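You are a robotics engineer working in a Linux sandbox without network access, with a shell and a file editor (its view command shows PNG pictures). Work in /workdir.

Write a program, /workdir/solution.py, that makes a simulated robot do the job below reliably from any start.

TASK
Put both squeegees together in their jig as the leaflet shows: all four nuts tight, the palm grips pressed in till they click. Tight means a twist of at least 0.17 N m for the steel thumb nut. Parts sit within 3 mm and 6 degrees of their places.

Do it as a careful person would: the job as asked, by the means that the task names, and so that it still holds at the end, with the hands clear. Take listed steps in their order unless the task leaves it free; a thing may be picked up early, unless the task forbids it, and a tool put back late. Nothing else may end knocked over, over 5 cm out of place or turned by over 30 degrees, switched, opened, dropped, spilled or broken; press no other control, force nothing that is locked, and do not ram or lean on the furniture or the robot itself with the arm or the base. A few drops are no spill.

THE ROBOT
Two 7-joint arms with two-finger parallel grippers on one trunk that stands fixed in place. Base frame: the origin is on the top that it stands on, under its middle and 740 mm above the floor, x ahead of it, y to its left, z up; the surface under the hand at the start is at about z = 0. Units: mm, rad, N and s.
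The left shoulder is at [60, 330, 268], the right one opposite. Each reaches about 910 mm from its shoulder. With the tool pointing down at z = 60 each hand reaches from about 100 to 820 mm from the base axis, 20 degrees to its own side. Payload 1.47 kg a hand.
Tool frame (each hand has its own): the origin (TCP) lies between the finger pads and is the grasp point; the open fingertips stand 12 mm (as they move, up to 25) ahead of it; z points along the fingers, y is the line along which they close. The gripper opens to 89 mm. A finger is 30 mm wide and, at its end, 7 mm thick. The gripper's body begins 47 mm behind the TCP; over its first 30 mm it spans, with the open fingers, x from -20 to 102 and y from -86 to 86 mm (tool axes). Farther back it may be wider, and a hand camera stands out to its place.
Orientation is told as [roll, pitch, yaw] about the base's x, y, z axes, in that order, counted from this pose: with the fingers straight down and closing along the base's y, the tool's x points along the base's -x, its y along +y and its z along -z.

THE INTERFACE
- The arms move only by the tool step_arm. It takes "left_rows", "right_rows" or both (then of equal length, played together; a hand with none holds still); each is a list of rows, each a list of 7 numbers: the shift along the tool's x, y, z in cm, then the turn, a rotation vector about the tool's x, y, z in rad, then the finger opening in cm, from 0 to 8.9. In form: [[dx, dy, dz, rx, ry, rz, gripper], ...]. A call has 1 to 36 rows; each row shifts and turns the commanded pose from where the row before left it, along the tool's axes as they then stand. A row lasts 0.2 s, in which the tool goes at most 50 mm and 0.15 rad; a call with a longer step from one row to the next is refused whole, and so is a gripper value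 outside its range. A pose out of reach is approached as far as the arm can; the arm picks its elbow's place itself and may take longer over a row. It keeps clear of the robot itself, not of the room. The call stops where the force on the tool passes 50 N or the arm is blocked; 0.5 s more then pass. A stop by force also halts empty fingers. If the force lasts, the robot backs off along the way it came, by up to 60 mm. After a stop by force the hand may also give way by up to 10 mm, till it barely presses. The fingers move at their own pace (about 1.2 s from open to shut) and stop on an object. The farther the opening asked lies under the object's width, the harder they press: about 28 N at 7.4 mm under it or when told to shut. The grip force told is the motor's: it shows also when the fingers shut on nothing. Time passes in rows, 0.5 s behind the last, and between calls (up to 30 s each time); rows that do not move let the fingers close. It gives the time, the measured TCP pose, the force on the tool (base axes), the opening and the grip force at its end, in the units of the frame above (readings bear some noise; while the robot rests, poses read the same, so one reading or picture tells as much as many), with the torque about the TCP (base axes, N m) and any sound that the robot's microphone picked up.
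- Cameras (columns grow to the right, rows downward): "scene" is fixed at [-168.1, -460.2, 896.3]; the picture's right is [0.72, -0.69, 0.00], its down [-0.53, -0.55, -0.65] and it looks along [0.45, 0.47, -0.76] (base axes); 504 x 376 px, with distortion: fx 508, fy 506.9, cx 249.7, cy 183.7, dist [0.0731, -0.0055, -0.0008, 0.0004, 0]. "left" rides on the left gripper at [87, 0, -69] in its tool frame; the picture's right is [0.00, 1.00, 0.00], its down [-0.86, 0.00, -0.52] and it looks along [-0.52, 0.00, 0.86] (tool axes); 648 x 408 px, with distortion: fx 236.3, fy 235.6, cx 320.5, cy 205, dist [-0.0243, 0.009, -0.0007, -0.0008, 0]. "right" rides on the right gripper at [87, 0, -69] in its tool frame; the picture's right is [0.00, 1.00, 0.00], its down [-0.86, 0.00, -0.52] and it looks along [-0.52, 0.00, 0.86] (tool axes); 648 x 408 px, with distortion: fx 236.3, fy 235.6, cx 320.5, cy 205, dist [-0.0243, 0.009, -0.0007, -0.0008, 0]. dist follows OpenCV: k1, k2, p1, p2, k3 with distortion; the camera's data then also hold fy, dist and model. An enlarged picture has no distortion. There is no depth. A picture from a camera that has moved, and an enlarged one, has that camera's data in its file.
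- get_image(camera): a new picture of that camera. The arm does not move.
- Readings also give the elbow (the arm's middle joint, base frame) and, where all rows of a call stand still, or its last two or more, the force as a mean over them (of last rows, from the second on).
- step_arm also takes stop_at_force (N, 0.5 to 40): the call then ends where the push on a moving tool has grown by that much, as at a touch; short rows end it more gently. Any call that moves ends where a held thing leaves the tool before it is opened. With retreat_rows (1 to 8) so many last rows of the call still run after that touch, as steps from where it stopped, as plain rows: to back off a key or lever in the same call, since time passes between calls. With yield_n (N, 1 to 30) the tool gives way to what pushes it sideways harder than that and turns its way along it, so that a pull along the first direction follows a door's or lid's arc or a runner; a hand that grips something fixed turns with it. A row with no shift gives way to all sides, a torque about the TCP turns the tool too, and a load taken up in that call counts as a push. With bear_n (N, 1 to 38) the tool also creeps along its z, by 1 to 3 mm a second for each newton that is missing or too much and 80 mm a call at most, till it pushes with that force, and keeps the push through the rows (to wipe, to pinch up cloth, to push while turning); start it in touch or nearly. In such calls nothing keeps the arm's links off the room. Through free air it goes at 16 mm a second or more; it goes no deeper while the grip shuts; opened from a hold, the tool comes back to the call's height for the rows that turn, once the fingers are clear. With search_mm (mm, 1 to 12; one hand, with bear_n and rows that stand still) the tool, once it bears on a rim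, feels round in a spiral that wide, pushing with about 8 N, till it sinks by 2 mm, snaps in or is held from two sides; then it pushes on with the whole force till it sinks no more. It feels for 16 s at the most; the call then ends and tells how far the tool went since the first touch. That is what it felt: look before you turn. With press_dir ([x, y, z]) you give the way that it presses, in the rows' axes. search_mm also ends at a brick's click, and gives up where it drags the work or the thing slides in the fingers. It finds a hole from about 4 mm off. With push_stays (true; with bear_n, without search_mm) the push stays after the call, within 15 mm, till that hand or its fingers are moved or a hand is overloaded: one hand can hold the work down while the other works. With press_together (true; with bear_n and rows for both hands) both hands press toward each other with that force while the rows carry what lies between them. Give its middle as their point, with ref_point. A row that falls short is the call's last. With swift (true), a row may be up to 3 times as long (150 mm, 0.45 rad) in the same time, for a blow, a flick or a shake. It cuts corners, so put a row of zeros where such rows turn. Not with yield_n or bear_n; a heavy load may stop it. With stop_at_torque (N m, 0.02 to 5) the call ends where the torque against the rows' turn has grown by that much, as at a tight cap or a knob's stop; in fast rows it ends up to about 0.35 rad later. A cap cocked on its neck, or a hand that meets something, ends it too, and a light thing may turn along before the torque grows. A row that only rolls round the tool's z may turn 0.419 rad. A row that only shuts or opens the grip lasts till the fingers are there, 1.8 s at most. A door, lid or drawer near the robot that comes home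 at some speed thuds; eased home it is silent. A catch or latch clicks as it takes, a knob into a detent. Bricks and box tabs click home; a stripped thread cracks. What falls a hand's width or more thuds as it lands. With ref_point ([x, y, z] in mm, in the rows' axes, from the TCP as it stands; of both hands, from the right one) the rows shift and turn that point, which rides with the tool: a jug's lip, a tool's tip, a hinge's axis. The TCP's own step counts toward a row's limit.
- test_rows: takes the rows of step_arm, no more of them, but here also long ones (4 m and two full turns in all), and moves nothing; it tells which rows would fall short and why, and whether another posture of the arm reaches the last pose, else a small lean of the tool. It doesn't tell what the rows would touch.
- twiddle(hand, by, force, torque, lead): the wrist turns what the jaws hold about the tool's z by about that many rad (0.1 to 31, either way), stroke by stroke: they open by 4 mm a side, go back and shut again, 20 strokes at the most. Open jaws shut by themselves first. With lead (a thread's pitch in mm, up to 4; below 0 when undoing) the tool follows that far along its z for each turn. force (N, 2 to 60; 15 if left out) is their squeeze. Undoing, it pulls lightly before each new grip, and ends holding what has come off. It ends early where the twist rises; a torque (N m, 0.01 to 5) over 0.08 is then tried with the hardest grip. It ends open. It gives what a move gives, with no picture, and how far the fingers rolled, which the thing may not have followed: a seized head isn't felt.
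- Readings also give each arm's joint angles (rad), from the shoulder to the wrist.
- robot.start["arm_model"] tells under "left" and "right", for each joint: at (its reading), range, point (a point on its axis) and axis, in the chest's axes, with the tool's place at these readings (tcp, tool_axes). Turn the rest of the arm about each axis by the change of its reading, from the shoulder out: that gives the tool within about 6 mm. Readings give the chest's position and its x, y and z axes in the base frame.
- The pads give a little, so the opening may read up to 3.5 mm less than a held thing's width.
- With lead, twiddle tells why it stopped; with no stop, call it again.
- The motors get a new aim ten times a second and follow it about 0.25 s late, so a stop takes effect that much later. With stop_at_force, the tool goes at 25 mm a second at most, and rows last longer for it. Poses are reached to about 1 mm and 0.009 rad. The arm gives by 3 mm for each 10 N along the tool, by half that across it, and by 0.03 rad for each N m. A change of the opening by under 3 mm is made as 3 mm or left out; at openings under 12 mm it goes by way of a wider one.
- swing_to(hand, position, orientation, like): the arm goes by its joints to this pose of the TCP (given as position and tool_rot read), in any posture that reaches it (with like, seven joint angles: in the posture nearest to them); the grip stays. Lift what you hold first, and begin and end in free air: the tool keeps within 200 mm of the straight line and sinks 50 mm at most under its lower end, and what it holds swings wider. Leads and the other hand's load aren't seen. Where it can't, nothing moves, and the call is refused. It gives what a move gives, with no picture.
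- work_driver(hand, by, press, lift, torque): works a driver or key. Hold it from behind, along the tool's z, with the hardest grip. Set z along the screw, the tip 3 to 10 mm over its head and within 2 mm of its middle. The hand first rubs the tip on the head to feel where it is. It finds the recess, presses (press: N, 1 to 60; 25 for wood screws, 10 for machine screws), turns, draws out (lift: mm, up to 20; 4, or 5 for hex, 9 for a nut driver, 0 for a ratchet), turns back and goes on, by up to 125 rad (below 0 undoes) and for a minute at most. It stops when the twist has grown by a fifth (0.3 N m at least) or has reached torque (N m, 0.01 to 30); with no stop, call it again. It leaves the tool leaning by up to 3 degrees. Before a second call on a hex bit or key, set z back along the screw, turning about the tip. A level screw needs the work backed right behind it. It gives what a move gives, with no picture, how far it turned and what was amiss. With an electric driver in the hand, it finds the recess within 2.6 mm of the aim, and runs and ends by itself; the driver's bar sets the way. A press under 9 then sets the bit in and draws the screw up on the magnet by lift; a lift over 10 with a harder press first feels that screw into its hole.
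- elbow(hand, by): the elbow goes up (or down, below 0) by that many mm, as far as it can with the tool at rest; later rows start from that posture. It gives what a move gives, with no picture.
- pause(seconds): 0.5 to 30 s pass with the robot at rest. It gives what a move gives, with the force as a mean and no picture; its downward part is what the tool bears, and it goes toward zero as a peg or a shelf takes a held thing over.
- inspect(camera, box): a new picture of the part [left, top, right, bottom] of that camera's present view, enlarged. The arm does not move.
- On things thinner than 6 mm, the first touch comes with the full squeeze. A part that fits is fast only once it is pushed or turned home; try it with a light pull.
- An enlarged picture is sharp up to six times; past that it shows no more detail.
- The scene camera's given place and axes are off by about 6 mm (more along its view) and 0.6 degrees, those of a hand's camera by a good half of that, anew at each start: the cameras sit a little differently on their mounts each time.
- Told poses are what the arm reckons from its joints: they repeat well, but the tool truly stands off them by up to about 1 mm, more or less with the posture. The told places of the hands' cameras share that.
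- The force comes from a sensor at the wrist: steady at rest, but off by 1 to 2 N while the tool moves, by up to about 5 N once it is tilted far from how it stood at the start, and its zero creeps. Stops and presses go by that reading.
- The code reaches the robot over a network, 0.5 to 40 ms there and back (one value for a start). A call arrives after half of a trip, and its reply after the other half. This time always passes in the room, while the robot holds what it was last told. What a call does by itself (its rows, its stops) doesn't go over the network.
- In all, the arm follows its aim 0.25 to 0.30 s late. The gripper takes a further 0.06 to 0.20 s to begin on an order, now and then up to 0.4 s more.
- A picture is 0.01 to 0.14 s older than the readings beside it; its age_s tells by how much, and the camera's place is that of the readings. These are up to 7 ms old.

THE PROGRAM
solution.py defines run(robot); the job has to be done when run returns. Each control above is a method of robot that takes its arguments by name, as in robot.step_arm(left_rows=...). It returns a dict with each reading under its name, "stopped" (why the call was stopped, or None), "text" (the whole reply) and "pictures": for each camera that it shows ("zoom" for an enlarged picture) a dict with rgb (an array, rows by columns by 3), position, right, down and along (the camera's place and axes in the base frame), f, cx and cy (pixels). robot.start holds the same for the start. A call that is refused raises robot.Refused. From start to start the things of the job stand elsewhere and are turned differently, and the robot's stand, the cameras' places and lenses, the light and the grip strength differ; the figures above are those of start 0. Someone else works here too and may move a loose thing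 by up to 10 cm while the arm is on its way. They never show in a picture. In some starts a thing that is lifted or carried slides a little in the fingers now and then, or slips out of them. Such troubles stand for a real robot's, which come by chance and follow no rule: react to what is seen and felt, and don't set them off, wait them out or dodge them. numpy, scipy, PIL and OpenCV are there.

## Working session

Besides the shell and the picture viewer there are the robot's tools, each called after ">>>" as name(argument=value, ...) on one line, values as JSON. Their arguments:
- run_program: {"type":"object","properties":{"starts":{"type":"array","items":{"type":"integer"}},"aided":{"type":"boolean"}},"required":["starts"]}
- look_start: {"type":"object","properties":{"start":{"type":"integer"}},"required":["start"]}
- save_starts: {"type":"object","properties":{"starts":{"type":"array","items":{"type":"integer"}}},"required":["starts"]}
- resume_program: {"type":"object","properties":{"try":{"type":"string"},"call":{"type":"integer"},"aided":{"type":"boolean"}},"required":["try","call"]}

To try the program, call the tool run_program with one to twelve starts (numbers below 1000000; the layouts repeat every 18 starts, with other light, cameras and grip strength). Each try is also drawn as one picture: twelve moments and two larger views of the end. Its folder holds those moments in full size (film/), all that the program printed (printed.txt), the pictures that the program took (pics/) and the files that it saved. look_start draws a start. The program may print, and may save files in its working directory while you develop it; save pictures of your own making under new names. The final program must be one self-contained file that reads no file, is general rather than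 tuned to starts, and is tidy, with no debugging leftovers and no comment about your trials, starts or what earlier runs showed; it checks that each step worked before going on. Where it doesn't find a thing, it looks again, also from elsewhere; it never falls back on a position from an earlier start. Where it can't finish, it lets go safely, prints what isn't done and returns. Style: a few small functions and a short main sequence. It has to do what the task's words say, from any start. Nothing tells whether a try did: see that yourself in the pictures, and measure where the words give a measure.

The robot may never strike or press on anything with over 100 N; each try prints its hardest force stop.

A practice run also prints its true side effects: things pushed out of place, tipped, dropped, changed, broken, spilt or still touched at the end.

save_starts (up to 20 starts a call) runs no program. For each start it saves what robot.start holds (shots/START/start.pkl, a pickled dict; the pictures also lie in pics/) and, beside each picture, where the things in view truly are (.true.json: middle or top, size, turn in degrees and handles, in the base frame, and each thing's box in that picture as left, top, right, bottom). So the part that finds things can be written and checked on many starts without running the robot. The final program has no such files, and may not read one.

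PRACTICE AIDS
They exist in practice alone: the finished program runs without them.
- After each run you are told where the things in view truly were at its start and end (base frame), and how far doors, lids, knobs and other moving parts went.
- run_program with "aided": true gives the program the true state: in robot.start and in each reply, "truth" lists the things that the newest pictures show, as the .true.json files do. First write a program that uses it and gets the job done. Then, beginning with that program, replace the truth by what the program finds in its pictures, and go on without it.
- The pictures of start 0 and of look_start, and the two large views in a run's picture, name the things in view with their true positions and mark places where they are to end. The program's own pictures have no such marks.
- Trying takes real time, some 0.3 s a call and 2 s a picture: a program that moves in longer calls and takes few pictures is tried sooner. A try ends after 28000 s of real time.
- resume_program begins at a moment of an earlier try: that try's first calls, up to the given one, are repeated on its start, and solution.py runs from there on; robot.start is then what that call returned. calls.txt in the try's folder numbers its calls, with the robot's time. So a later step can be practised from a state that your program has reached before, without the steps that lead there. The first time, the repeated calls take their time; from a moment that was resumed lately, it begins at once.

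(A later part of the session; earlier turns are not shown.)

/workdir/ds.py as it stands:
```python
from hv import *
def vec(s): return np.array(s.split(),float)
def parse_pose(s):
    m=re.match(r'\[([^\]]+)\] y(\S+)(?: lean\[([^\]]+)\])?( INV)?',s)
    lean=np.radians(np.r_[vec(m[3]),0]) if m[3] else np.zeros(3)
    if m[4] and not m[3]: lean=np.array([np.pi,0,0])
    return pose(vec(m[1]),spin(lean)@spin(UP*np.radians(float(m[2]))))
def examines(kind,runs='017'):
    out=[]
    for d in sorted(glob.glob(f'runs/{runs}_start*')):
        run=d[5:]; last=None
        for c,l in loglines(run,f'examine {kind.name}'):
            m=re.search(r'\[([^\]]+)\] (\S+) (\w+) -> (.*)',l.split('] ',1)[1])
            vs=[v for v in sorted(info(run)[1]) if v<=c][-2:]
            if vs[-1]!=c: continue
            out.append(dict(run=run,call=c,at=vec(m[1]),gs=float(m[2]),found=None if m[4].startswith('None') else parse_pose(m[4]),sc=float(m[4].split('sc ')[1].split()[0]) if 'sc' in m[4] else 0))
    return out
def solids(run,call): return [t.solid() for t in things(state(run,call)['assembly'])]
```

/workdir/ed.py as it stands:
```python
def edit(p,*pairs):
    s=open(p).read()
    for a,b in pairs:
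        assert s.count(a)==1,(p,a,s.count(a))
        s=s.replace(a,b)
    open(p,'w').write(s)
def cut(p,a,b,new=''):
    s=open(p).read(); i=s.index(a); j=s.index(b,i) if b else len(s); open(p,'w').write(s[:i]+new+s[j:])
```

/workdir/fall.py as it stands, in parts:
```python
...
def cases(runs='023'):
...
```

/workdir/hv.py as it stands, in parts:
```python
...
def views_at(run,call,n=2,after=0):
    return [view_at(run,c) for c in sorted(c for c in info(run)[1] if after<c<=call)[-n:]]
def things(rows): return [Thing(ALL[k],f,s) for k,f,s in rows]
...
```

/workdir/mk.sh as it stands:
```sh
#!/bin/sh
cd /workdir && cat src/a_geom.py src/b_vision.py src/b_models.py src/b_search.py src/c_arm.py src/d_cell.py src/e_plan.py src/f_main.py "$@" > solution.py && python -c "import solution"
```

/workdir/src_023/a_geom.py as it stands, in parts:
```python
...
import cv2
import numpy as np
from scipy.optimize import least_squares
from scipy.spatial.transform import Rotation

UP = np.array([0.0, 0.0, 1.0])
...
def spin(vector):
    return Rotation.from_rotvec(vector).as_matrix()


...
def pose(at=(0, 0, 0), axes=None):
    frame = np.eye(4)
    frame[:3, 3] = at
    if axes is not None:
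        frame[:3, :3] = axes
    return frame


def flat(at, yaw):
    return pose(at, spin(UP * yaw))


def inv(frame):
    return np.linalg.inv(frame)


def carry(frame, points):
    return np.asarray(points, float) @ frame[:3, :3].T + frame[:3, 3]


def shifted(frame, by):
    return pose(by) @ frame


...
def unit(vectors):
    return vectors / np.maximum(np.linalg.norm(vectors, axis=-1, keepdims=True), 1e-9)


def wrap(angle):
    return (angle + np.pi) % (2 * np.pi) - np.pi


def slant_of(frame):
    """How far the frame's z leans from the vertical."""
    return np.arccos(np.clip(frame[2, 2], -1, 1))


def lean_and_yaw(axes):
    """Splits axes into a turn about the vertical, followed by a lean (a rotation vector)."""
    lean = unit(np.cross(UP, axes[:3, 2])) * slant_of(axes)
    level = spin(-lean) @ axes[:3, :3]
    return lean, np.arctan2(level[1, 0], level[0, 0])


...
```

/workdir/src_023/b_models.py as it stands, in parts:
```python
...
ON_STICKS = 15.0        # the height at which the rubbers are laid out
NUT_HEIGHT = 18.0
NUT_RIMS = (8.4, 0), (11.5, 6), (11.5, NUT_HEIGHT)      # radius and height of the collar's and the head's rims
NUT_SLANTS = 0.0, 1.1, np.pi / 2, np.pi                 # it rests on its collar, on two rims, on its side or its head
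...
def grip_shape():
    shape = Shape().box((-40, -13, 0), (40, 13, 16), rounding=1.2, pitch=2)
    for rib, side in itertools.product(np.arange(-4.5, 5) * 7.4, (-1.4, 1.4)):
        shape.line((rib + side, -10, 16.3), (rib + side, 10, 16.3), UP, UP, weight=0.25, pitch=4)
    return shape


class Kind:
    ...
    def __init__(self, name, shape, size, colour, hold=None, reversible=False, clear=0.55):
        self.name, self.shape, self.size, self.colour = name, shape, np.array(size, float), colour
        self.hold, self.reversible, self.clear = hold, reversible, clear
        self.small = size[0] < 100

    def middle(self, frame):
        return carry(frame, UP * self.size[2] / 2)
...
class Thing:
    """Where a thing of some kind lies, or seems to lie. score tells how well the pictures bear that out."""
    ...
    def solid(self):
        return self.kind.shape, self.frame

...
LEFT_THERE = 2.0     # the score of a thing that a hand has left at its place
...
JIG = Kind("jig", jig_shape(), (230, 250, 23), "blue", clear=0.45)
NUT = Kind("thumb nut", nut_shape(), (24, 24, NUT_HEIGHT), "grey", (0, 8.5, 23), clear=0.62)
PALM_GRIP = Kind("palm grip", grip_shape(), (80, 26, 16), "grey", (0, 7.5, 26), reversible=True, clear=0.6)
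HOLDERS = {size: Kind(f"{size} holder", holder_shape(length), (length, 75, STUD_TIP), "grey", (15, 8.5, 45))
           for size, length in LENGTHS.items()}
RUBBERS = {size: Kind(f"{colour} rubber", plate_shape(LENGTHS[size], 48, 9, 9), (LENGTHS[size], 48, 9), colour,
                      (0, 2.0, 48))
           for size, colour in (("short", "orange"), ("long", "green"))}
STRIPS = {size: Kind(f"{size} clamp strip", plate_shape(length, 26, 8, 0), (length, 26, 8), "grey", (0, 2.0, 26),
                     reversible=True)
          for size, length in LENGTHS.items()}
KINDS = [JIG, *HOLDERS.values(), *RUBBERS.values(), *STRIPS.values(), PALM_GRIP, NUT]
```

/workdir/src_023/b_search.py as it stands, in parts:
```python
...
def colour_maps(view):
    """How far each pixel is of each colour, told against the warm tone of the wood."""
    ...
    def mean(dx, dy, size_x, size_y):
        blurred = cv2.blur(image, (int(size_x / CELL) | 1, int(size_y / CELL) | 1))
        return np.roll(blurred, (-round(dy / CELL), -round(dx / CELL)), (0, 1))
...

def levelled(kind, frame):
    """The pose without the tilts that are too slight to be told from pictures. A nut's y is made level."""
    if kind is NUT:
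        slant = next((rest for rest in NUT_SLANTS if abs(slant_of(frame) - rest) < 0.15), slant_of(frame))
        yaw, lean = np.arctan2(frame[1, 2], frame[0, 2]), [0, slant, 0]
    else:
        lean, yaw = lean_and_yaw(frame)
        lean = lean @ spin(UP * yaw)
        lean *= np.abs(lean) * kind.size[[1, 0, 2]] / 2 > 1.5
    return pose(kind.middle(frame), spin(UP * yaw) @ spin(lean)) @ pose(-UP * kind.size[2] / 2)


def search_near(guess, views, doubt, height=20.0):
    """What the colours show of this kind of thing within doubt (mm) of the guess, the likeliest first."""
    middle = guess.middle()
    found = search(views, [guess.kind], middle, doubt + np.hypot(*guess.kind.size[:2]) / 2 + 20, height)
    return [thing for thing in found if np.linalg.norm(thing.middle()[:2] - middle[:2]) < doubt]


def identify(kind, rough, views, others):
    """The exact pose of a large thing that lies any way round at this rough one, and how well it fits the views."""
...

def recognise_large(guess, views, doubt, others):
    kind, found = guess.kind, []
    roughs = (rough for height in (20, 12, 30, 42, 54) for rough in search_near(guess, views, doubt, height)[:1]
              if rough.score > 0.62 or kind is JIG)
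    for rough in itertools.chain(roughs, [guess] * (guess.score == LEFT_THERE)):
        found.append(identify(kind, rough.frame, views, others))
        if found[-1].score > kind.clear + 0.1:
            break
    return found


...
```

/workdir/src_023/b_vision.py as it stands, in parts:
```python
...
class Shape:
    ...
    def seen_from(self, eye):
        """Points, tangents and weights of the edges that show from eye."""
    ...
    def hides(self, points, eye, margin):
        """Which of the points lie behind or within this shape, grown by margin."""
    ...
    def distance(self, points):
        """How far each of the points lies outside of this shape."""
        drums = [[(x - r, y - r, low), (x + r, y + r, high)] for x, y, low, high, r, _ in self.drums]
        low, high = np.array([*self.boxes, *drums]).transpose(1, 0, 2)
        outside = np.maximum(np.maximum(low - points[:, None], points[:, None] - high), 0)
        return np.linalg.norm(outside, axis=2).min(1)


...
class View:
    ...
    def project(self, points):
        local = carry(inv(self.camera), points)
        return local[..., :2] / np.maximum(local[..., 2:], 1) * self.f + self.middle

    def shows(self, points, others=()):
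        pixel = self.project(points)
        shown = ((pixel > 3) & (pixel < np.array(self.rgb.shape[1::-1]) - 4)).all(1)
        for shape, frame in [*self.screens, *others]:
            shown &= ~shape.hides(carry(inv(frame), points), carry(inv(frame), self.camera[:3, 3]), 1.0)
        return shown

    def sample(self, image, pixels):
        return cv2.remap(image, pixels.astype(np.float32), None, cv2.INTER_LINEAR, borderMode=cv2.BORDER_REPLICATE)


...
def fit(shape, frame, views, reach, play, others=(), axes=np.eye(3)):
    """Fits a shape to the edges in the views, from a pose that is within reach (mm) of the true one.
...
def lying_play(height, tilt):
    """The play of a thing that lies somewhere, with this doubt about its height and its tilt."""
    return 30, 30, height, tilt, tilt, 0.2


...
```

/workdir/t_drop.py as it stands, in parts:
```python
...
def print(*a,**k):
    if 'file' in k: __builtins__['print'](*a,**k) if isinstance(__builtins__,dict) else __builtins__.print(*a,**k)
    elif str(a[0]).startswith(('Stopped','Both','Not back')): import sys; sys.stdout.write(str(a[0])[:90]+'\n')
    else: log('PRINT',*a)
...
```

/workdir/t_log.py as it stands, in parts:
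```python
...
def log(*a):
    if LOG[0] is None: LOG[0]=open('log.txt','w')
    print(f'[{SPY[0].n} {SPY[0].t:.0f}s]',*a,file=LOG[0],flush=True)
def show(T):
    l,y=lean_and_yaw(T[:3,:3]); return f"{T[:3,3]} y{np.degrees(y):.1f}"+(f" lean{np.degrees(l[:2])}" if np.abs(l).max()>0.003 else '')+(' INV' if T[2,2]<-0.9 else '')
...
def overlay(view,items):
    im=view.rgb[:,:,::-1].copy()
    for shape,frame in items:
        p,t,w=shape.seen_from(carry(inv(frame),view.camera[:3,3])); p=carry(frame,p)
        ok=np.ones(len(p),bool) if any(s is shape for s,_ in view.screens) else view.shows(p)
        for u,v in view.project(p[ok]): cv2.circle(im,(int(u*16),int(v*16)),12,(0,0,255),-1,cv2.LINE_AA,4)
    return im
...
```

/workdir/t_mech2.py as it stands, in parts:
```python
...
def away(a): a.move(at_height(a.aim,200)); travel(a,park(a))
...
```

```bash
cd /workdir && python - <<'E'
from ed import *
cut('src/b_search.py','def recognise_large','',new='''def recognise_lying(guess, views, doubt, others):
    """The poses at which the colours show a large thing that lies about level."""
    kind, found = guess.kind, []
    roughs = (rough for height in (20, 12, 30, 42, 54) for rough in search_near(guess, views, doubt, height)[:1]
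              if rough.score > 0.62 or kind is JIG)
    for rough in itertools.chain(roughs, [guess] * (guess.score == LEFT_THERE)):
        found.append(identify(kind, rough.frame, views, others))
        if found[-1].score > kind.clear + 0.1:
            break
    return found


# ---------------------------------------------------------------- finding small or fallen things by their edges

BINS = 8


def novelty(view, others):
    """For each pixel: 1, or less where an edge of the other things shows."""
    image, eye = np.ones(view.rgb.shape[:2], np.float32), view.camera[:3, 3]
    for shape, frame in others:
        points, tangents, _ = shape.seen_from(carry(inv(frame), eye))
        shown = view.shows(carry(frame, points), [other for other in others if other[1] is not frame])
        ends = np.stack([view.project(carry(frame, points + k * tangents))[shown] for k in (-3, 3)], 1)
        cv2.polylines(image, np.int32(ends), False, DIM, int(2.5 * view.f / np.linalg.norm(frame[:3, 3] - eye)) + 1)
    return image
DIM=0.4

def edge_maps(view, centre, step, reach):
    """For a window of reach cells around the pixel centre, each step pixels wide: how near each cell lies
    to an edge. There is one map for each direction of edges, one for all of them, and one of the colour sought."""
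    cells = np.indices((2 * reach + 1,) * 2)[::-1].transpose(1, 2, 0)
    pixels = centre + step * (cells - reach)
    tones = np.log(view.sample(cv2.GaussianBlur(view.tones, (0, 0), 0.3 * step), pixels))
    grey = tones.mean(2, keepdims=True)
    down, right = np.gradient(np.dstack([grey, 1.15 * (tones - grey)]), axis=(0, 1))
    angle = np.arctan2(2 * (right * down).sum(2), (right ** 2 - down ** 2).sum(2)) / 2
    strength = 2 * np.sqrt((right ** 2 + down ** 2).sum(2))
    inside = ((pixels > 0) & (pixels < view.rgb.shape[1::-1])).all(2)
    normal = np.dstack([np.cos(angle), np.sin(angle)])
    crest = strength >= np.maximum(view.sample(strength, cells + normal), view.sample(strength, cells - normal))
    clear = inside * crest * strength ** 2 / (strength ** 2 + (0.03 + 2 * np.percentile(strength, 25)) ** 2)
    clear *= view.sample(view.novel, pixels)
    maps = [clear * np.cos(angle - k * np.pi / BINS) ** 8 for k in range(BINS)] + [clear]
    maps = [sum(share * cv2.dilate(image, cv2.getStructuringElement(cv2.MORPH_ELLIPSE, (size, size)))
                for size, share in ((1, 0.2), (3, 0.5), (5, 0.3))) for image in maps]
    return np.float32([*maps, inside * (view.sample(view.tint, pixels) - 1)])


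def template(kind, frame, view, grain):
    """The pixels at which the thing's edges would show, with the map and the weight of each.
    Edges beside a small thing count against it, and so does the wrong colour within a large one."""
    eye = carry(inv(frame), view.camera[:3, 3])
    points, tangents, weights = (column[::max(1, int(grain))] for column in kind.shape.seen_from(eye))
    pixels, ahead = (view.project(carry(frame, spots)) for spots in (points, points + tangents))
    bins = np.rint(np.arctan2(*(ahead - pixels).T[::-1]) / np.pi * BINS + BINS / 2).astype(int) % BINS
    if kind.small:
        across = 5 * grain * unit(np.cross(tangents, points - eye))
        spots = np.vstack([points + across, points - across])
        spots, weight = spots[~kind.shape.hides(spots + 60 * unit(spots - eye), eye, 3 * grain)], -0.6
    else:
        spots, weight = np.mgrid[-0.46:0.46:12j, -0.38:0.38:3j, 0.2:0.2:1j].reshape(3, -1).T * kind.size, 0.6
    return (np.vstack([pixels, view.project(carry(frame, spots))]), np.r_[bins, [BINS + (not kind.small)] * len(spots)],
            np.r_[weights / weights.sum(), np.full(len(spots), weight / max(1, len(spots)))])


def sweep(kind, turns, views, middle, doubt, grain):
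    """Tries the thing with each of the turns at all places within doubt (mm along x, y and z) of middle.
    Returns the best place for each turn, the likeliest first."""
    ticks = [np.arange(-reach, reach + 0.1, grain * pitch) for reach, pitch in zip(doubt, (1.5, 1.5, 2.5))]
    shifts = np.stack(np.meshgrid(*ticks), -1).reshape(len(ticks[1]), -1, 3)
    frames = [pose(middle, axes) @ pose(-UP * kind.size[2] / 2) for axes in turns]
    totals = np.zeros((len(frames), *shifts.shape[:2]), np.float32)
    for view in views:
        centre, step = view.project(middle), grain * view.f / np.linalg.norm(middle - view.camera[:3, 3])
        cells = (view.project(middle + shifts) - centre) / step
        span, margin = int(np.abs(cells).max()) + 1, int(0.7 * np.linalg.norm(kind.size) / grain) + 10
        windows = sliding_window_view(edge_maps(view, centre, step, span + margin), (2 * span + 1,) * 2, (1, 2))
        for frame, total in zip(frames, totals):
            pixels, bins, weights = template(kind, frame, view, grain)
            x, y = np.clip(np.rint((pixels - centre) / step).astype(int) + margin, 0, 2 * margin).T
            match = np.tensordot(np.float32(weights), windows[np.int_(bins), y, x], 1)
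            total += view.sample(match, cells + span) / len(views)
    found = [Thing(kind, shifted(frame, shifts.reshape(-1, 3)[total.argmax()]), float(total.max()))
             for frame, total in zip(frames, totals)]
    return sorted(found, key=lambda thing: -thing.score)


def climb(thing, views, grain):
    """Turns and shifts a thing bit by bit, for as long as that makes it match better."""
    sizes = grain * np.array([5.2, 8.8, 4]) / thing.kind.size[[1, 0, 0]]
    steps = [spin(sizes * step) for step in itertools.product((-1, 0, 1), repeat=3)]
    thing = Thing(thing.kind, thing.frame, -1)
    while True:
        turns = thing.frame[:3, :3] @ steps
        better = sweep(thing.kind, turns, views, thing.middle(), np.multiply(grain, [6, 6, 10]), grain)[0]
        if better.score < thing.score + 0.003:
            return thing
        thing = better


def likely_turns(guess, fallen):
    """The ways that the thing may be turned. A large one that falls keeps about its heading."""
    kind, rolls = guess.kind, np.radians([0])
    if kind is NUT:
        return [spin(UP * k * np.pi / 12) @ spin([0, slant, 0])
                for slant in NUT_SLANTS for k in range(24 if np.sin(slant) > 0.1 else 1)]
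    if kind is PALM_GRIP:
        yaws, pitches = np.arange(0, 180, 6), (-14, -7, 0, 7, 14)
        rolls = range(0, 360, 45) if fallen else [0]
    else:
        yaws, pitches = np.degrees(lean_and_yaw(guess.frame)[1]) + np.arange(-30, 31, 5), (-9, 0, 9)
        rolls = (-20, 0, 20) if kind in HOLDERS.values() else range(-120, 121, 30) if kind in RUBBERS.values() else (-45, 0, 45, 90)
    return Rotation.from_euler("ZYX", list(itertools.product(yaws, pitches, rolls)), degrees=True).as_matrix()


def sunk(thing, others):
    """The share of the thing's core that would lie within the table or the other things."""
    core = carry(thing.frame, np.mgrid[-0.45:0.45:9j, -0.3:0.3:3j, 0.3:0.3:1j].reshape(3, -1).T * thing.kind.size)
    return np.mean(np.any([core[:, 2] < -2, *[shape.distance(carry(inv(frame), core + UP * 2)) == 0 for shape, frame in others]], 0))


def roughly(guess, views, doubt, others, fallen):
    """The few poses within doubt (mm) of the guess at which the edges match best."""
    kind, middle = guess.kind, np.maximum(guess.middle(), [-np.inf, -np.inf, 18])
    for view in views:
        view.novel, view.tint = novelty(view, others), colour_maps(view)[kind.colour]
    grain, count = 0.5 if kind is NUT else 1.0 if kind.small else 2.5, int(np.ceil(doubt / 36))
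    ticks, turns = (2 * np.arange(count) + 1 - count) * doubt / count, likely_turns(guess, fallen)
    tiles = [middle + [x, y, z - middle[2]] for x in ticks for y in ticks for z in ((15, 38, 61) if fallen else middle[2:])]
    roughs = [rough for tile in tiles for rough in sweep(kind, turns, views, tile, (doubt / count, doubt / count, 12), grain)[:12]]
    roughs = sorted(roughs, key=lambda rough: sunk(rough, others) / 2 - rough.score)[:KEEP]
    if kind is not NUT:
        for step in ((0.5,) if kind.small else (2.0, 1.0)):
            roughs = sorted((climb(rough, views, step) for rough in roughs), key=lambda rough: sunk(rough, others) / 2 - rough.score)[:4]
    return roughs[:4]
KEEP=10

def recognise_by_edges(guess, views, doubt, others, fallen):
    kind, found = guess.kind, []
    for rough in roughly(guess, views, doubt, others, fallen) + [guess] * (guess.score == LEFT_THERE):
        frame, share = fit(kind.shape, rough.frame, views, 1.5, lying_play(3, 0.1), others)
        match = sweep(kind, [frame[:3, :3]], views, kind.middle(frame), (0, 0, 0), 0.5)[0].score
        found.append(Thing(kind, levelled(kind, frame), match + share / 2 + (min(guess.score, 1) - 1) / 5))
        found[-1].score -= sunk(found[-1], others) / 2
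    return found


def recognise(guess, views, doubt, others, fallen=False):
    """The thing that two close views show near the guess, or None."""
    found = (recognise_by_edges(guess, views, doubt, others, fallen) if guess.kind.small or fallen
             else recognise_lying(guess, views, doubt, others))
    return max((thing for thing in found if thing.score > guess.kind.clear), key=lambda thing: thing.score, default=None)
''')
edit('src/a_geom.py',("import numpy as np\n","import numpy as np\nfrom numpy.lib.stride_tricks import sliding_window_view\n"))
E
cat > f1.py <<'E'
from fall import *
import sys,time
from multiprocessing import Pool
cv2.setNumThreads(1)
def judge(t,tr):
    d=t.middle()-tr['centre']; tilt=np.degrees(slant_of(t.frame)); tt=tr['tilt']
    if t.kind is not NUT and t.kind is not PALM_GRIP: tilt=min(tilt,180-tilt); tt=min(tt,180-tt)
    return np.linalg.norm(d[:2])<3.5 and abs(d[2])<4 and abs(tilt-tt)<7, d, tilt
def one(c):
    others=[t.solid() for t in c['assembly']]; tr=c['truth']; t0=time.time(); g=c['guess']
    if MODE=='wide': vs=views_at(c['run'],c['wide']); f=recognise_by_edges(g,vs,DOUBT,others,True)
    else:
        vs=views_at(c['run'],c['close']); g=Thing(g.kind,shifted(g.frame,np.r_[tr['centre'][:2]-g.middle()[:2]+[7,-9],0]),LEFT_THERE); f=recognise_by_edges(g,vs,22,others,True)
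    f.sort(key=lambda t:-t.score); J=[judge(t,tr) for t in f]; good=[t.score for t,j in zip(f,J) if j[0]]; bad=[t.score for t,j in zip(f,J) if not j[0] and np.linalg.norm(j[1])>6]
    cv2.imwrite(f"v/f_{c['run'][9:]}_{c['close']}.jpg",np.hstack([overlay(v,[f[0].solid()])[:400,:640] for v in vs]))
    return J[0][0],f"{c['run'][9:]}_{c['close']} {c['kind'].name[:12]} t{tr['tilt']} z{tr['centre'][2]:.0f} best {f[0].score:.2f} d{J[0][1].round()} t{J[0][2]:.0f} good {max(good,default=0):.2f} bad {max(bad,default=0):.2f} {time.time()-t0:.0f}s",f[0].score,max(bad,default=0)
MODE=sys.argv[1]; DOUBT=100
C=[c for c in cases(sys.argv[3] if len(sys.argv)>3 else '023') if any(w in c['kind'].name for w in sys.argv[2].split(',')) and np.linalg.norm(c['guess'].middle()[:2]-c['truth']['centre'][:2])<110]
with Pool(2) as p: R=p.map(one,C,1)
for ok,s,sc,bad in R:
    if not ok or sc<0.75 or bad>sc-0.08: print('  ' if ok else 'XX',s)
print(sum(r[0] for r in R),'of',len(R),'scores',sorted(round(r[2],2) for r in R if r[0]),'bad',sorted(round(r[3],2) for r in R)[-8:],R[0][1][-4:])
E
export OMP_NUM_THREADS=1 OPENBLAS_NUM_THREADS=1; time python f1.py close rubber,strip,holder
```

```text
   1_157 long holder t0 z35 best 0.80 d[1. 1. 2.] t3 good 0.80 bad 0.78 10s
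XX 8_372 long clamp s t0 z38 best 0.76 d[ 0. -0.  0.] t9 good 0.00 bad -0.77 7s
30 of 31 scores [np.float64(0.75), np.float64(0.77), np.float64(0.8), np.float64(0.89), np.float64(0.9), np.float64(0.91), np.float64(0.92), np.float64(0.93), np.float64(0.94), np.float64(0.97), np.float64(0.98), np.float64(0.99), np.float64(1.03), np.float64(1.03), np.float64(1.04), np.float64(1.04), np.float64(1.05), np.float64(1.06), np.float64(1.07), np.float64(1.08), np.float64(1.08), np.float64(1.12), np.float64(1.13), np.float64(1.13), np.float64(1.14), np.float64(1.16), np.float64(1.17), np.float64(1.17), np.float64(1.22), np.float64(1.3)] bad [np.float64(0.24), np.float64(0.28), np.float64(0.38), np.float64(0.38), np.float64(0.39), np.float64(0.41), np.float64(0.43), np.float64(0.78)] 3 8s
real	1m49.776s
user	3m33.258s
sys	0m2.202s
```

```bash
cd /workdir && sed -i 's/sorted(round(r\[2\],2) for r in R if r\[0\])/np.sort([r[2] for r in R if r[0]])/; s/sorted(round(r\[3\],2) for r in R)\[-8:\]/np.sort([r[3] for r in R])[-8:]/' f1.py && export OMP_NUM_THREADS=1 OPENBLAS_NUM_THREADS=1; time python f1.py close nut,grip; time python f1.py wide rubber,strip,holder
```

```text
XX 0_545 thumb nut t90 z20 best 0.56 d[1. 2. 5.] t74 good 0.55 bad 0.18 5s
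   1_615 palm grip t0 z49 best 0.73 d[ 1. -0.  2.] t0 good 0.73 bad 0.56 7s
   10_733 palm grip t0 z49 best 0.69 d[-1. -0.  1.] t0 good 0.69 bad 0.58 10s
XX 16_781 thumb nut t180 z17 best 0.67 d[ 3. -2. -1.] t18 good 0.00 bad 0.11 5s
   16_853 palm grip t0 z49 best 0.75 d[ 1. -1.  2.] t0 good 0.75 bad 0.66 7s
XX 17_1086 palm grip t4 z52 best 0.52 d[ 14. -28.  -1.] t0 good 0.00 bad 0.52 8s
XX 4_872 thumb nut t180 z17 best 0.66 d[ 1. -2. -1.] t16 good 0.00 bad 0.12 4s
XX 4_1108 palm grip t0 z49 best 0.72 d[23.  1.  2.] t86 good 0.68 bad 0.72 8s
XX 8_545 thumb nut t90 z20 best 0.52 d[-2. -3. -1.] t76 good 0.00 bad 0.15 5s
XX 8_717 thumb nut t180 z17 best 0.71 d[-0. -3. -1.] t18 good 0.00 bad 0.16 5s
XX 8_1246 thumb nut t0 z57 best -0.02 d[ -7.   3. -14.] t76 good 0.00 bad -0.02 5s
XX 8_1574 palm grip t0 z16 best 0.35 d[ 29. -25.   2.] t0 good 0.00 bad 0.35 7s
20 of 29 scores [0.69 0.73 0.75 0.75 0.78 0.79 0.79 0.79 0.83 0.84 0.86 0.87 0.89 0.89 0.9  0.91 0.92 0.95 0.95 1.13] bad [0.52 0.53 0.56 0.58 0.58 0.58 0.66 0.72] 8 5s
   0_198 short holder t4 z37 best 0.70 d[ 0. -0.  1.] t6 good 0.70 bad 0.51 22s
   0_413 orange rubbe t0 z50 best 0.67 d[ 0. -0. -1.] t0 good 0.67 bad -0.74 10s
   15_294 orange rubbe t0 z30 best 0.62 d[ 0. -1.  1.] t0 good 0.62 bad -0.20 10s
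   16_287 orange rubbe t0 z50 best 0.57 d[ 1. -0.  0.] t4 good 0.57 bad -0.18 9s
XX 16_365 long clamp s t0 z19 best 0.94 d[-1. -0. -1.] t9 good 0.00 bad -0.25 13s
XX 17_275 green rubber t61 z45 best 0.70 d[4. 0. 4.] t64 good 0.00 bad 0.68 14s
XX 6_375 long clamp s t10 z26 best 0.75 d[ 1. -0.  0.] t23 good 0.71 bad -0.48 12s
   7_403 orange rubbe t0 z30 best 0.64 d[-0. -1.  1.] t0 good 0.64 bad -0.16 9s
XX 8_372 long clamp s t0 z38 best 0.64 d[-0. -1.  3.] t9 good 0.00 bad -0.53 11s
27 of 31 scores [0.57 0.62 0.64 0.67 0.7  0.75 0.75 0.77 0.77 0.78 0.78 0.81 0.83 0.83 0.86 0.87 0.89 0.9  0.91 0.91 0.92 0.93 0.93 0.94 0.96 1.07 1.07] bad [0.21 0.48 0.51 0.55 0.56 0.59 0.68 0.78]  22s
real	1m33.687s
user	3m0.279s
sys	0m0.471s

real	4m22.714s
user	8m25.771s
sys	0m2.854s
```

```bash
cd /workdir && cat > mf.py <<'E'
import sys,cv2,numpy as np
ims=[]
for a in sys.argv[2:]:
    im=cv2.imread(f'v/f_{a}.jpg'); im=cv2.resize(im,None,fx=0.55,fy=0.55,interpolation=cv2.INTER_AREA); cv2.putText(im,a,(3,14),0,0.5,(0,0,255),1); ims.append(im)
cols=int(sys.argv[1]); ims+=[np.zeros_like(ims[0])]*(-len(ims)%cols)
cv2.imwrite('v/m1.png',np.vstack([np.hstack(ims[k:k+cols]) for k in range(0,len(ims),cols)]))
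E
python mf.py 2 0_545 16_781 17_1086 4_1108 8_1246 8_1574 8_545 4_872
```

```text
(no output)
```

View /workdir/v/m1.png

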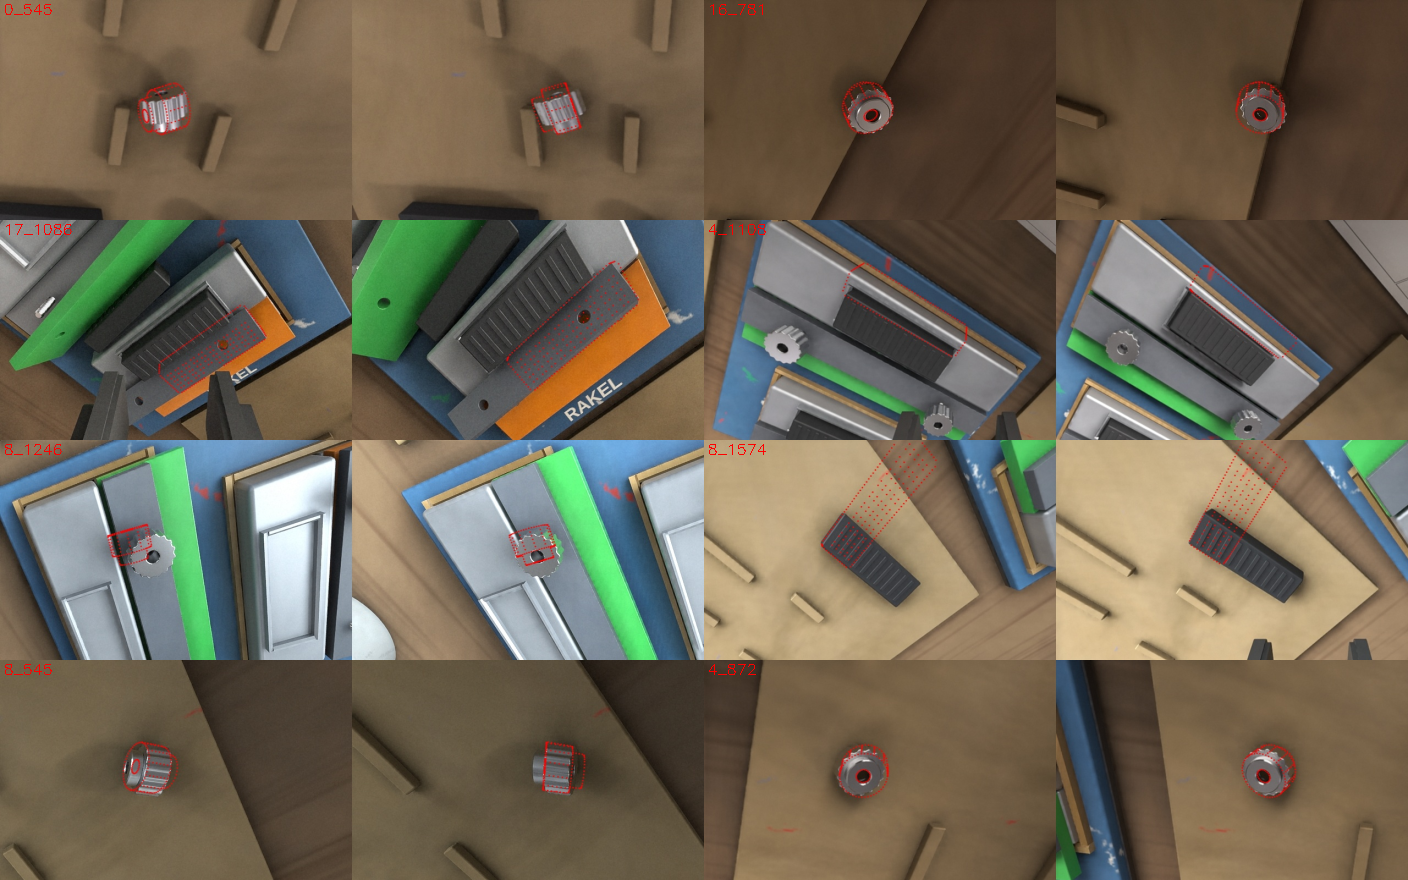

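```bash
cd /workdir && cat > f2.py <<'E'
from fall import *
import sys
C={f"{c['run'][9:]}_{c['close']}":c for c in cases()}
for a in sys.argv[1:]:
    c=C[a]; tr=c['truth']; g=c['guess']; vs=views_at(c['run'],c['close']); others=[t.solid() for t in c['assembly']]
    print(a,tr,[v.call for v in vs],len(others))
    g=Thing(g.kind,shifted(g.frame,np.r_[tr['centre'][:2]-g.middle()[:2]+[7,-9],0]),LEFT_THERE)
    R=roughly(g,vs,22,others,True)
    for r in R: print('  ',r.middle()-tr['centre'],round(np.degrees(slant_of(r.frame))),round(r.score,2),round(sunk(r,others),2))
    S=sweep(g.kind,likely_turns(g,True),vs,np.array(tr['centre']),(6,6,6),0.5 if g.kind is NUT else 1)
    for r in S[:4]: print('  s',r.middle()-tr['centre'],round(np.degrees(slant_of(r.frame))),round(r.score,2),round(sunk(r,others),2))
E
python f2.py 8_1574 16_781 8_545 8_1246
```

```text
8_1574 {'centre': [254.0, 122.0, 16.0], 'size': [80.0, 26.0, 16.0], 'yaw': -174.0, 'tilt': 0, 'foot_top_z': [8.0, 24.0]} [1572, 1574] 11
   [ 0.75  0.5  -0.5 ] 174 0.67 0.0
   [ 0.75  0.5  -0.5 ] 174 0.67 0.0
   [ 0.75  0.5  -0.5 ] 174 0.66 0.0
   [ 0.75 -0.25  0.75] 1 0.64 0.0
  s [0.  0.  1.5] 180 0.66 0.0
  s [ 0.  0. -1.] 0 0.63 0.0
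  s [1.5 0.  1.5] 173 0.59 0.0
  s [ 0.  0. -1.] 7 0.57 0.0
16_781 {'centre': [213.0, -83.0, 17.0], 'size': [24.0, 24.0, 18.0], 'yaw': -54.0, 'tilt': 180, 'foot_top_z': [8.0, 26.0]} [779, 781] 7
   [ 0.   -0.25 -0.25] 180 0.41 0.0
   [ 0.   -0.25 -0.25] 0 0.27 0.0
   [0.   1.25 4.75] 90 0.17 0.0
   [-0.75  0.5  -4.  ] 90 0.16 0.0
  s [ 0.   -0.75  0.25] 180 0.4 0.0
  s [ 0.75  0.   -2.25] 0 0.27 0.0
  s [0.75 0.75 4.  ] 90 0.19 0.0
  s [-0.75  0.75  2.75] 63 0.17 0.0
8_545 {'centre': [283.0, -478.0, 20.0], 'size': [24.0, 24.0, 18.0], 'yaw': 138.0, 'tilt': 90, 'foot_top_z': [5.0, 35.0]} [543, 545] 7
   [ 0.75 -1.    1.75] 90 0.33 0.0
   [ 0.   -2.5   4.25] 63 0.25 0.0
   [-0.75 -4.75  7.25] 63 0.24 0.0
   [-0.75 -2.5   4.25] 90 0.22 0.0
  s [ 0.75 -0.75  0.25] 90 0.34 0.0
  s [ 1.5  -0.75  5.25] 90 0.23 0.0
  s [ 0.   -2.25  4.  ] 90 0.22 0.0
  s [-2.25  0.    0.25] 90 0.22 0.0
8_1246 {'centre': [219.0, -9.0, 57.0], 'size': [24.0, 24.0, 18.0], 'yaw': -138.0, 'tilt': 0, 'foot_top_z': [48.0, 66.0]} [1244, 1246] 10
   [-13.5  -18.25  14.5 ] 90 0.14 0.0
   [-13.5  -16.    15.75] 90 0.14 0.0
   [-12.75 -15.25  14.5 ] 90 0.07 0.0
   [  0.   -21.25  10.75] 63 0.06 0.0
  s [0.   0.75 0.25] 0 0.11 0.89
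  s [-6.   4.5 -6. ] 90 0.05 0.37
  s [-1.5  4.5 -6. ] 90 0.05 0.78
  s [-4.5  -6.    5.25] 63 0.04 0.41
```

```bash
cd /workdir && sed -i 's/^def one(c):/def one(i):\n    c=C[i]/; s/p.map(one,C,1)/p.map(one,range(len(C)),1)/' f1.py && cat > f3.py <<'E'
from fall import *
def rib(frame,view,z=16):
    eye=carry(inv(frame),view.camera[:3,3]); up=unit(eye-[0,0,z])[2]*(1 if z else -1)
    xs=np.arange(-29.6,29.6,0.37); pts=carry(frame,np.stack(np.meshgrid(xs,np.linspace(-7,7,15),z),-1)[:,:,0])
    prof=np.log(view.sample(view.tones,view.project(pts))).mean((0,2)); prof-=np.polyval(np.polyfit(xs,prof,4),xs)
    fold=prof.reshape(8,20).mean(0)
    return up,fold.std(),fold.var()/prof.var()
out=[]
for runs in('020','023'):
  for e in examines(PALM_GRIP,runs)[::2]:
    if e['found'] is None: continue
    vs=views_at(e['run'],e['call']); out.append([rib(e['found'],v) for v in vs])
    if min(o[2] for o in out[-1])<0.6: print(e['run'],e['call'],e['sc'],np.array(out[-1]).ravel().round(3))
out=np.array(out); print(len(out),np.percentile(out[:,:,1],[0,10,50,90])*100,np.percentile(out[:,:,2],[0,10,50,90]))
C={f"{c['run'][9:]}_{c['close']}":c for c in cases()}
for a in ('3_1239','17_753'):
    c=C[a]; vs=views_at(c['run'],c['close']); g=Thing(PALM_GRIP,flat(np.array(c['truth']['centre'])-UP*8,0),2)
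    for t in recognise_by_edges(g,vs,22,[t.solid() for t in c['assembly']],True)[:2]:
        print(a,show(t.frame),round(t.score,2),[np.round(rib(t.frame,v,z),3).tolist() for v in vs for z in(0,16)])
E
export OMP_NUM_THREADS=1 OPENBLAS_NUM_THREADS=1; python f3.py; time python f1.py close nut,grip
```

```text
023_start17 1245 0.65 [0.9  0.02 0.03 0.89 0.02 0.03]
023_start3 1254 0.84 [0.87 0.   0.06 0.98 0.   0.1 ]
023_start3 1347 0.7 [0.83 0.   0.14 0.99 0.   0.06]
023_start3 1522 0.85 [0.94 0.   0.06 0.9  0.   0.07]
023_start3 1567 0.73 [0.86 0.   0.04 0.99 0.   0.03]
023_start3 1654 0.85 [0.94 0.   0.02 0.9  0.   0.03]
45 [ 0.03  0.37  3.59 10.24] [0.02 0.07 0.94 0.97]
3_1239 [ 219.73 -160.76   16.66] yaw 133.95 lean [  86.17 -157.17] 1.05 [[0.967, 0.0, 0.031], [-0.972, 0.0, 0.039], [0.874, 0.0, 0.038], [-0.892, 0.001, 0.099]]
3_1239 [ 219.73 -160.77   16.65] yaw 123.02 lean [  70.83 -164.69] 1.05 [[0.967, 0.0, 0.031], [-0.972, 0.0, 0.039], [0.875, 0.0, 0.038], [-0.892, 0.001, 0.098]]
17_753 [271.44 -12.05  31.59] yaw 5.00 lean [90.05  7.88] 0.95 [[-0.472, 0.002, 0.07], [0.408, 0.004, 0.07], [-0.09, 0.002, 0.13], [0.006, 0.002, 0.016]]
17_753 [271.44 -12.05  31.59] yaw 5.00 lean [90.05  7.88] 0.94 [[-0.472, 0.002, 0.07], [0.408, 0.004, 0.07], [-0.09, 0.002, 0.13], [0.006, 0.002, 0.016]]
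   0_545 thumb nut t90 z20 best 0.71 d[-0.  0.  0.] t90 good 0.71 bad 0.58 2s
XX 0_788 palm grip t0 z16 best 0.98 d[-0. -0.  1.] t179 good 0.00 bad 0.20 14s
XX 1_615 palm grip t0 z49 best 0.81 d[-2. -0.  3.] t139 good 0.00 bad 0.71 14s
XX 10_733 palm grip t0 z49 best 0.63 d[-3. -2. 11.] t145 good 0.00 bad 0.63 15s
XX 13_1274 palm grip t0 z49 best 0.79 d[ 1. -1.  2.] t11 good 0.00 bad 0.78 16s
XX 15_915 palm grip t0 z53 best 0.97 d[-0. -0.  1.] t180 good 0.00 bad -0.06 16s
XX 16_853 palm grip t0 z49 best 0.73 d[ 0. -0.  1.] t178 good 0.65 bad 0.72 12s
XX 17_957 palm grip t0 z8 best 1.03 d[1. 0. 1.] t180 good 0.00 bad 0.11 15s
XX 17_1086 palm grip t4 z52 best 0.77 d[ 3. -0. 10.] t133 good 0.00 bad 0.77 14s
XX 4_1006 palm grip t0 z16 best 1.26 d[1. 0. 0.] t180 good 0.00 bad 0.22 13s
XX 4_1108 palm grip t0 z49 best 0.65 d[-0.  1. 10.] t135 good 0.00 bad 0.65 14s
XX 6_576 palm grip t0 z49 best 0.81 d[-1.  0.  8.] t131 good 0.00 bad 0.81 16s
   8_545 thumb nut t90 z20 best 0.74 d[ 1. -1.  1.] t90 good 0.74 bad 0.50 3s
XX 8_1246 thumb nut t0 z57 best 0.43 d[-13. -18.  14.] t90 good 0.00 bad 0.43 2s
XX 8_1477 palm grip t0 z49 best 0.77 d[ 1. -4. 19.] t175 good 0.00 bad 0.77 15s
XX 8_1574 palm grip t0 z16 best 1.13 d[ 1.  0. -1.] t174 good 1.08 bad 0.06 14s
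15 of 29 scores [0.71 0.74 0.77 0.77 0.78 0.81 0.82 0.84 0.85 0.88 0.88 0.88 0.89 0.96 1.05] bad [0.63 0.65 0.71 0.72 0.77 0.77 0.78 0.81] 8 2s
real	2m9.292s
user	4m10.625s
sys	0m1.592s
```

```bash
cd /workdir && python - <<'E'
from ed import *
cut('src/b_search.py','def likely_turns','def recognise(',new='''def likely_turns(guess, fallen):
    """The ways that the thing may be turned, in groups. A large one that falls keeps about its heading."""
    kind = guess.kind
    if kind is NUT:
        return [[spin(UP * k * np.pi / 12) @ spin([0, slant, 0])
                 for slant in NUT_SLANTS for k in range(24 if np.sin(slant) > 0.1 else 1)]]
    yaws, pitches = np.degrees(lean_and_yaw(guess.frame)[1]) + np.arange(-30, 31, 5), (-9, 0, 9)
    if kind is PALM_GRIP:
        yaws, pitches = range(0, 180, 6), range(-14, 15, 7)
    return [Rotation.from_euler("ZYX", list(itertools.product(yaws, pitches, [roll])), degrees=True).as_matrix()
            for roll in [0, *kind.rolls * fallen]]


def sunk(thing, others):
    """The share of the thing's core that would lie within the table or the other things."""
    core = carry(thing.frame, thing.kind.core) + UP * 2
    inside = [shape.distance(carry(inv(frame), core)) == 0 for shape, frame in others]
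    return np.any([core[:, 2] < 0, *inside], 0).mean()


def ribbed(frame, views):
    """Whether a palm grip's top shows its ribs (up to 1) or is plain (down to -1); 0 if it is turned away."""
    along, shares = np.arange(-80, 80) * RIB_PITCH / 20, []
    points = carry(frame, np.stack(np.meshgrid(along, np.arange(-7, 8), 16), -1)[:, :, 0])
    for view in views:
        if unit(view.camera[:3, 3] - frame[:3, 3]) @ frame[:3, 2] > 0.3:
            tones = np.log(view.sample(view.tones, view.project(points))).mean((0, 2))
            tones -= np.polyval(np.polyfit(along, tones, 4), along)
            shares.append(tones.reshape(8, 20).mean(0).var() / (tones.var() + 1e-9))
    return np.clip(4 * max(shares) - 1.4, -1, 1) if shares else 0


def roughly(guess, views, doubt, others, fallen):
    """A few poses within doubt (mm) of the guess at which the edges match best."""
    kind, (x, y, z), count = guess.kind, guess.middle(), int(np.ceil(doubt / 36))
    for view in views:
        view.novel, view.tint = novelty(view, others), colour_maps(view)[kind.colour]
    coarse, *finer = (0.5,) if kind is NUT else (1.0, 0.5) if kind.small else (2.5, 2.0, 1.0)
    ticks, reach = (2 * np.arange(count) + 1 - count) * doubt / count, (doubt / count, doubt / count, 12)
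    tiles = list(itertools.product(x + ticks, y + ticks, (15, 38, 61) if fallen else [max(z, 18)]))
    found = []
    for turns in likely_turns(guess, fallen):
        roughs = [rough for tile in tiles for rough in sweep(kind, turns, views, np.array(tile), reach, coarse)[:8]]
        found += sorted(roughs, key=lambda rough: sunk(rough, others) / 2 - rough.score)[:1 if found else 4]
    for grain in finer:
        found = [climb(rough, views, grain) for rough in found]
    return found


def recognise_by_edges(guess, views, doubt, others, fallen):
    kind, found = guess.kind, []
    for rough in roughly(guess, views, doubt, others, fallen) + [guess] * (guess.score == LEFT_THERE):
        frame, share = fit(kind.shape, rough.frame, views, 1.5, lying_play(3, 0.1), others)
        score = sweep(kind, [frame[:3, :3]], views, kind.middle(frame), (0, 0, 0), 0.5)[0].score
        score += share / 2 + (min(guess.score, 1) - 1) / 5 - sunk(Thing(kind, frame), others) / 2
        if kind is PALM_GRIP:
            frame = max(frame, overturned(kind, frame), key=lambda way: ribbed(way, views))
            score += 0.25 * ribbed(frame, views)
        found.append(Thing(kind, levelled(kind, frame), score))
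    return found


''')
edit('src/b_search.py',
("""        spots, weight = np.mgrid[-0.46:0.46:12j, -0.38:0.38:3j, 0.2:0.2:1j].reshape(3, -1).T * kind.size, 0.6""","""        spots, weight = kind.core, 0.6"""),
("False, DIM, int","False, 0.4, int"),("DIM=0.4\n","\n"),
('''def levelled(kind, frame):
    """The pose without the tilts that are too slight to be told from pictures. A nut's y is made level."""
''','''def overturned(kind, frame):
    """The pose of a thing that takes the same room, upside down."""
    return frame @ pose(UP * kind.size[2], spin([np.pi, 0, 0]))


def levelled(kind, frame):
    """The pose without the tilts that are too slight to be told from pictures. A nut's y is made level."""
    if kind is not NUT and frame[2, 2] < 0:
        upright = levelled(kind, overturned(kind, frame))
        return overturned(kind, upright) if kind.two_sided else upright
'''))
E
grep -n "RUBBERS = " -A3 src/b_models.py
```

```text
116:RUBBERS = {size: Kind(f"{colour} rubber", plate_shape(LENGTHS[size], 48, 9, 9), (LENGTHS[size], 48, 9), colour,
117-                      (0, 2.0, 48))
118-           for size, colour in (("short", "orange"), ("long", "green"))}
119-STRIPS = {size: Kind(f"{size} clamp strip", plate_shape(length, 26, 8, 0), (length, 26, 8), "grey", (0, 2.0, 26),
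```

```bash
cd /workdir && python - <<'E'
from ed import *
edit('src/b_search.py',
("pose(UP * kind.size[2], spin([np.pi, 0, 0]))","pose(UP * kind.size[2], spin([0, np.pi, 0]))"),
("return overturned(kind, upright) if kind.two_sided else upright","return upright if kind in PLATES else overturned(kind, upright)"),
("for roll in [0, *kind.rolls * fallen]]","for roll in ((0, -45, 45, 90) if fallen else (0,))]"),
("""    for grain in finer:
""","""    if not (kind.small or kind.reversible):
        found += [Thing(kind, rough.frame @ flat([0, 0, 0], np.pi)) for rough in found]
    for grain in finer:
"""))
edit('src/b_models.py',
("        self.small = size[0] < 100\n","        self.small = size[0] < 100\n        self.core = np.mgrid[-0.46:0.46:12j, -0.35:0.35:3j, 0.25:0.25:1j].reshape(3, -1).T * size\n"),
("np.arange(-4.5, 5) * 7.4","np.arange(-4.5, 5) * RIB_PITCH"),
("NUT_HEIGHT = 18.0\n","RIB_PITCH = 7.4         # on a palm grip's top\nNUT_HEIGHT = 18.0\n"),
("KINDS = [JIG, *HOLDERS.values(), *RUBBERS.values(), *STRIPS.values(), PALM_GRIP, NUT]","PLATES = [*RUBBERS.values(), *STRIPS.values()]      # alike on both faces\nKINDS = [JIG, *HOLDERS.values(), *PLATES, PALM_GRIP, NUT]"))
edit('f1.py',("""    if MODE=='wide'""","""    if c['run'][9:]+str(c['close']) in('81246',): return True,'skip',1,0
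    if MODE=='wide'"""),
("""    return np.linalg.norm(d[:2])<3.5 and abs(d[2])<4 and abs(tilt-tt)<7, d, tilt""","""    dy=abs(wrap(lean_and_yaw(t.frame)[1]-np.radians(tr['yaw'])))
    if not t.kind.small and not t.kind.reversible and tr['tilt']<70 and dy>0.3: return False,d,-tilt
    return np.linalg.norm(d[:2])<3.5 and abs(d[2])<4 and abs(tilt-tt)<10, d, tilt"""))
E
export OMP_NUM_THREADS=1 OPENBLAS_NUM_THREADS=1; time python f1.py close nut,grip;  time python f1.py close rubber,strip,holder
```

```text
   0_545 thumb nut t90 z20 best 0.71 d[-0.  0.  0.] t90 good 0.71 bad 0.58 2s
XX 0_788 palm grip t0 z16 best 0.83 d[-0. -0.  1.] t180 good 0.00 bad 0.59 9s
XX 13_1274 palm grip t0 z49 best 1.04 d[ 1. -1.  2.] t11 good 1.03 bad 0.68 10s
XX 17_1086 palm grip t4 z52 best 0.64 d[ 14. -28.  16.] t85 good 0.00 bad 0.64 9s
   8_545 thumb nut t90 z20 best 0.74 d[ 1. -1.  1.] t90 good 0.74 bad 0.50 2s
26 of 29 scores [0.71 0.74 0.77 0.77 0.78 0.81 0.82 0.84 0.85 0.88 0.88 0.88 0.89 0.89 0.93 0.94 0.94 0.99 1.   1.   1.   1.04 1.1  1.2  1.34 1.37] bad [0.65 0.68 0.78 0.8  0.81 0.84 0.86 0.87] 8 2s
   1_157 long holder t0 z35 best 0.81 d[2. 1. 3.] t3 good 0.81 bad 0.78 27s
   8_372 long clamp s t0 z38 best 0.73 d[ 0. -0.  0.] t9 good 0.73 bad 0.67 9s
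31 of 31 scores [0.73 0.75 0.77 0.81 0.89 0.9  0.91 0.93 0.93 0.94 0.97 0.99 0.99 1.03 1.04 1.04 1.04 1.05 1.05 1.05 1.08 1.08 1.12 1.13 1.13 1.14 1.16 1.16 1.18 1.22 1.3 ] bad [0.6  0.63 0.65 0.67 0.69 0.71 0.78 0.82]  22s
real	1m27.720s
user	2m52.126s
sys	0m0.694s

real	4m37.879s
user	8m58.568s
sys	0m6.449s
```

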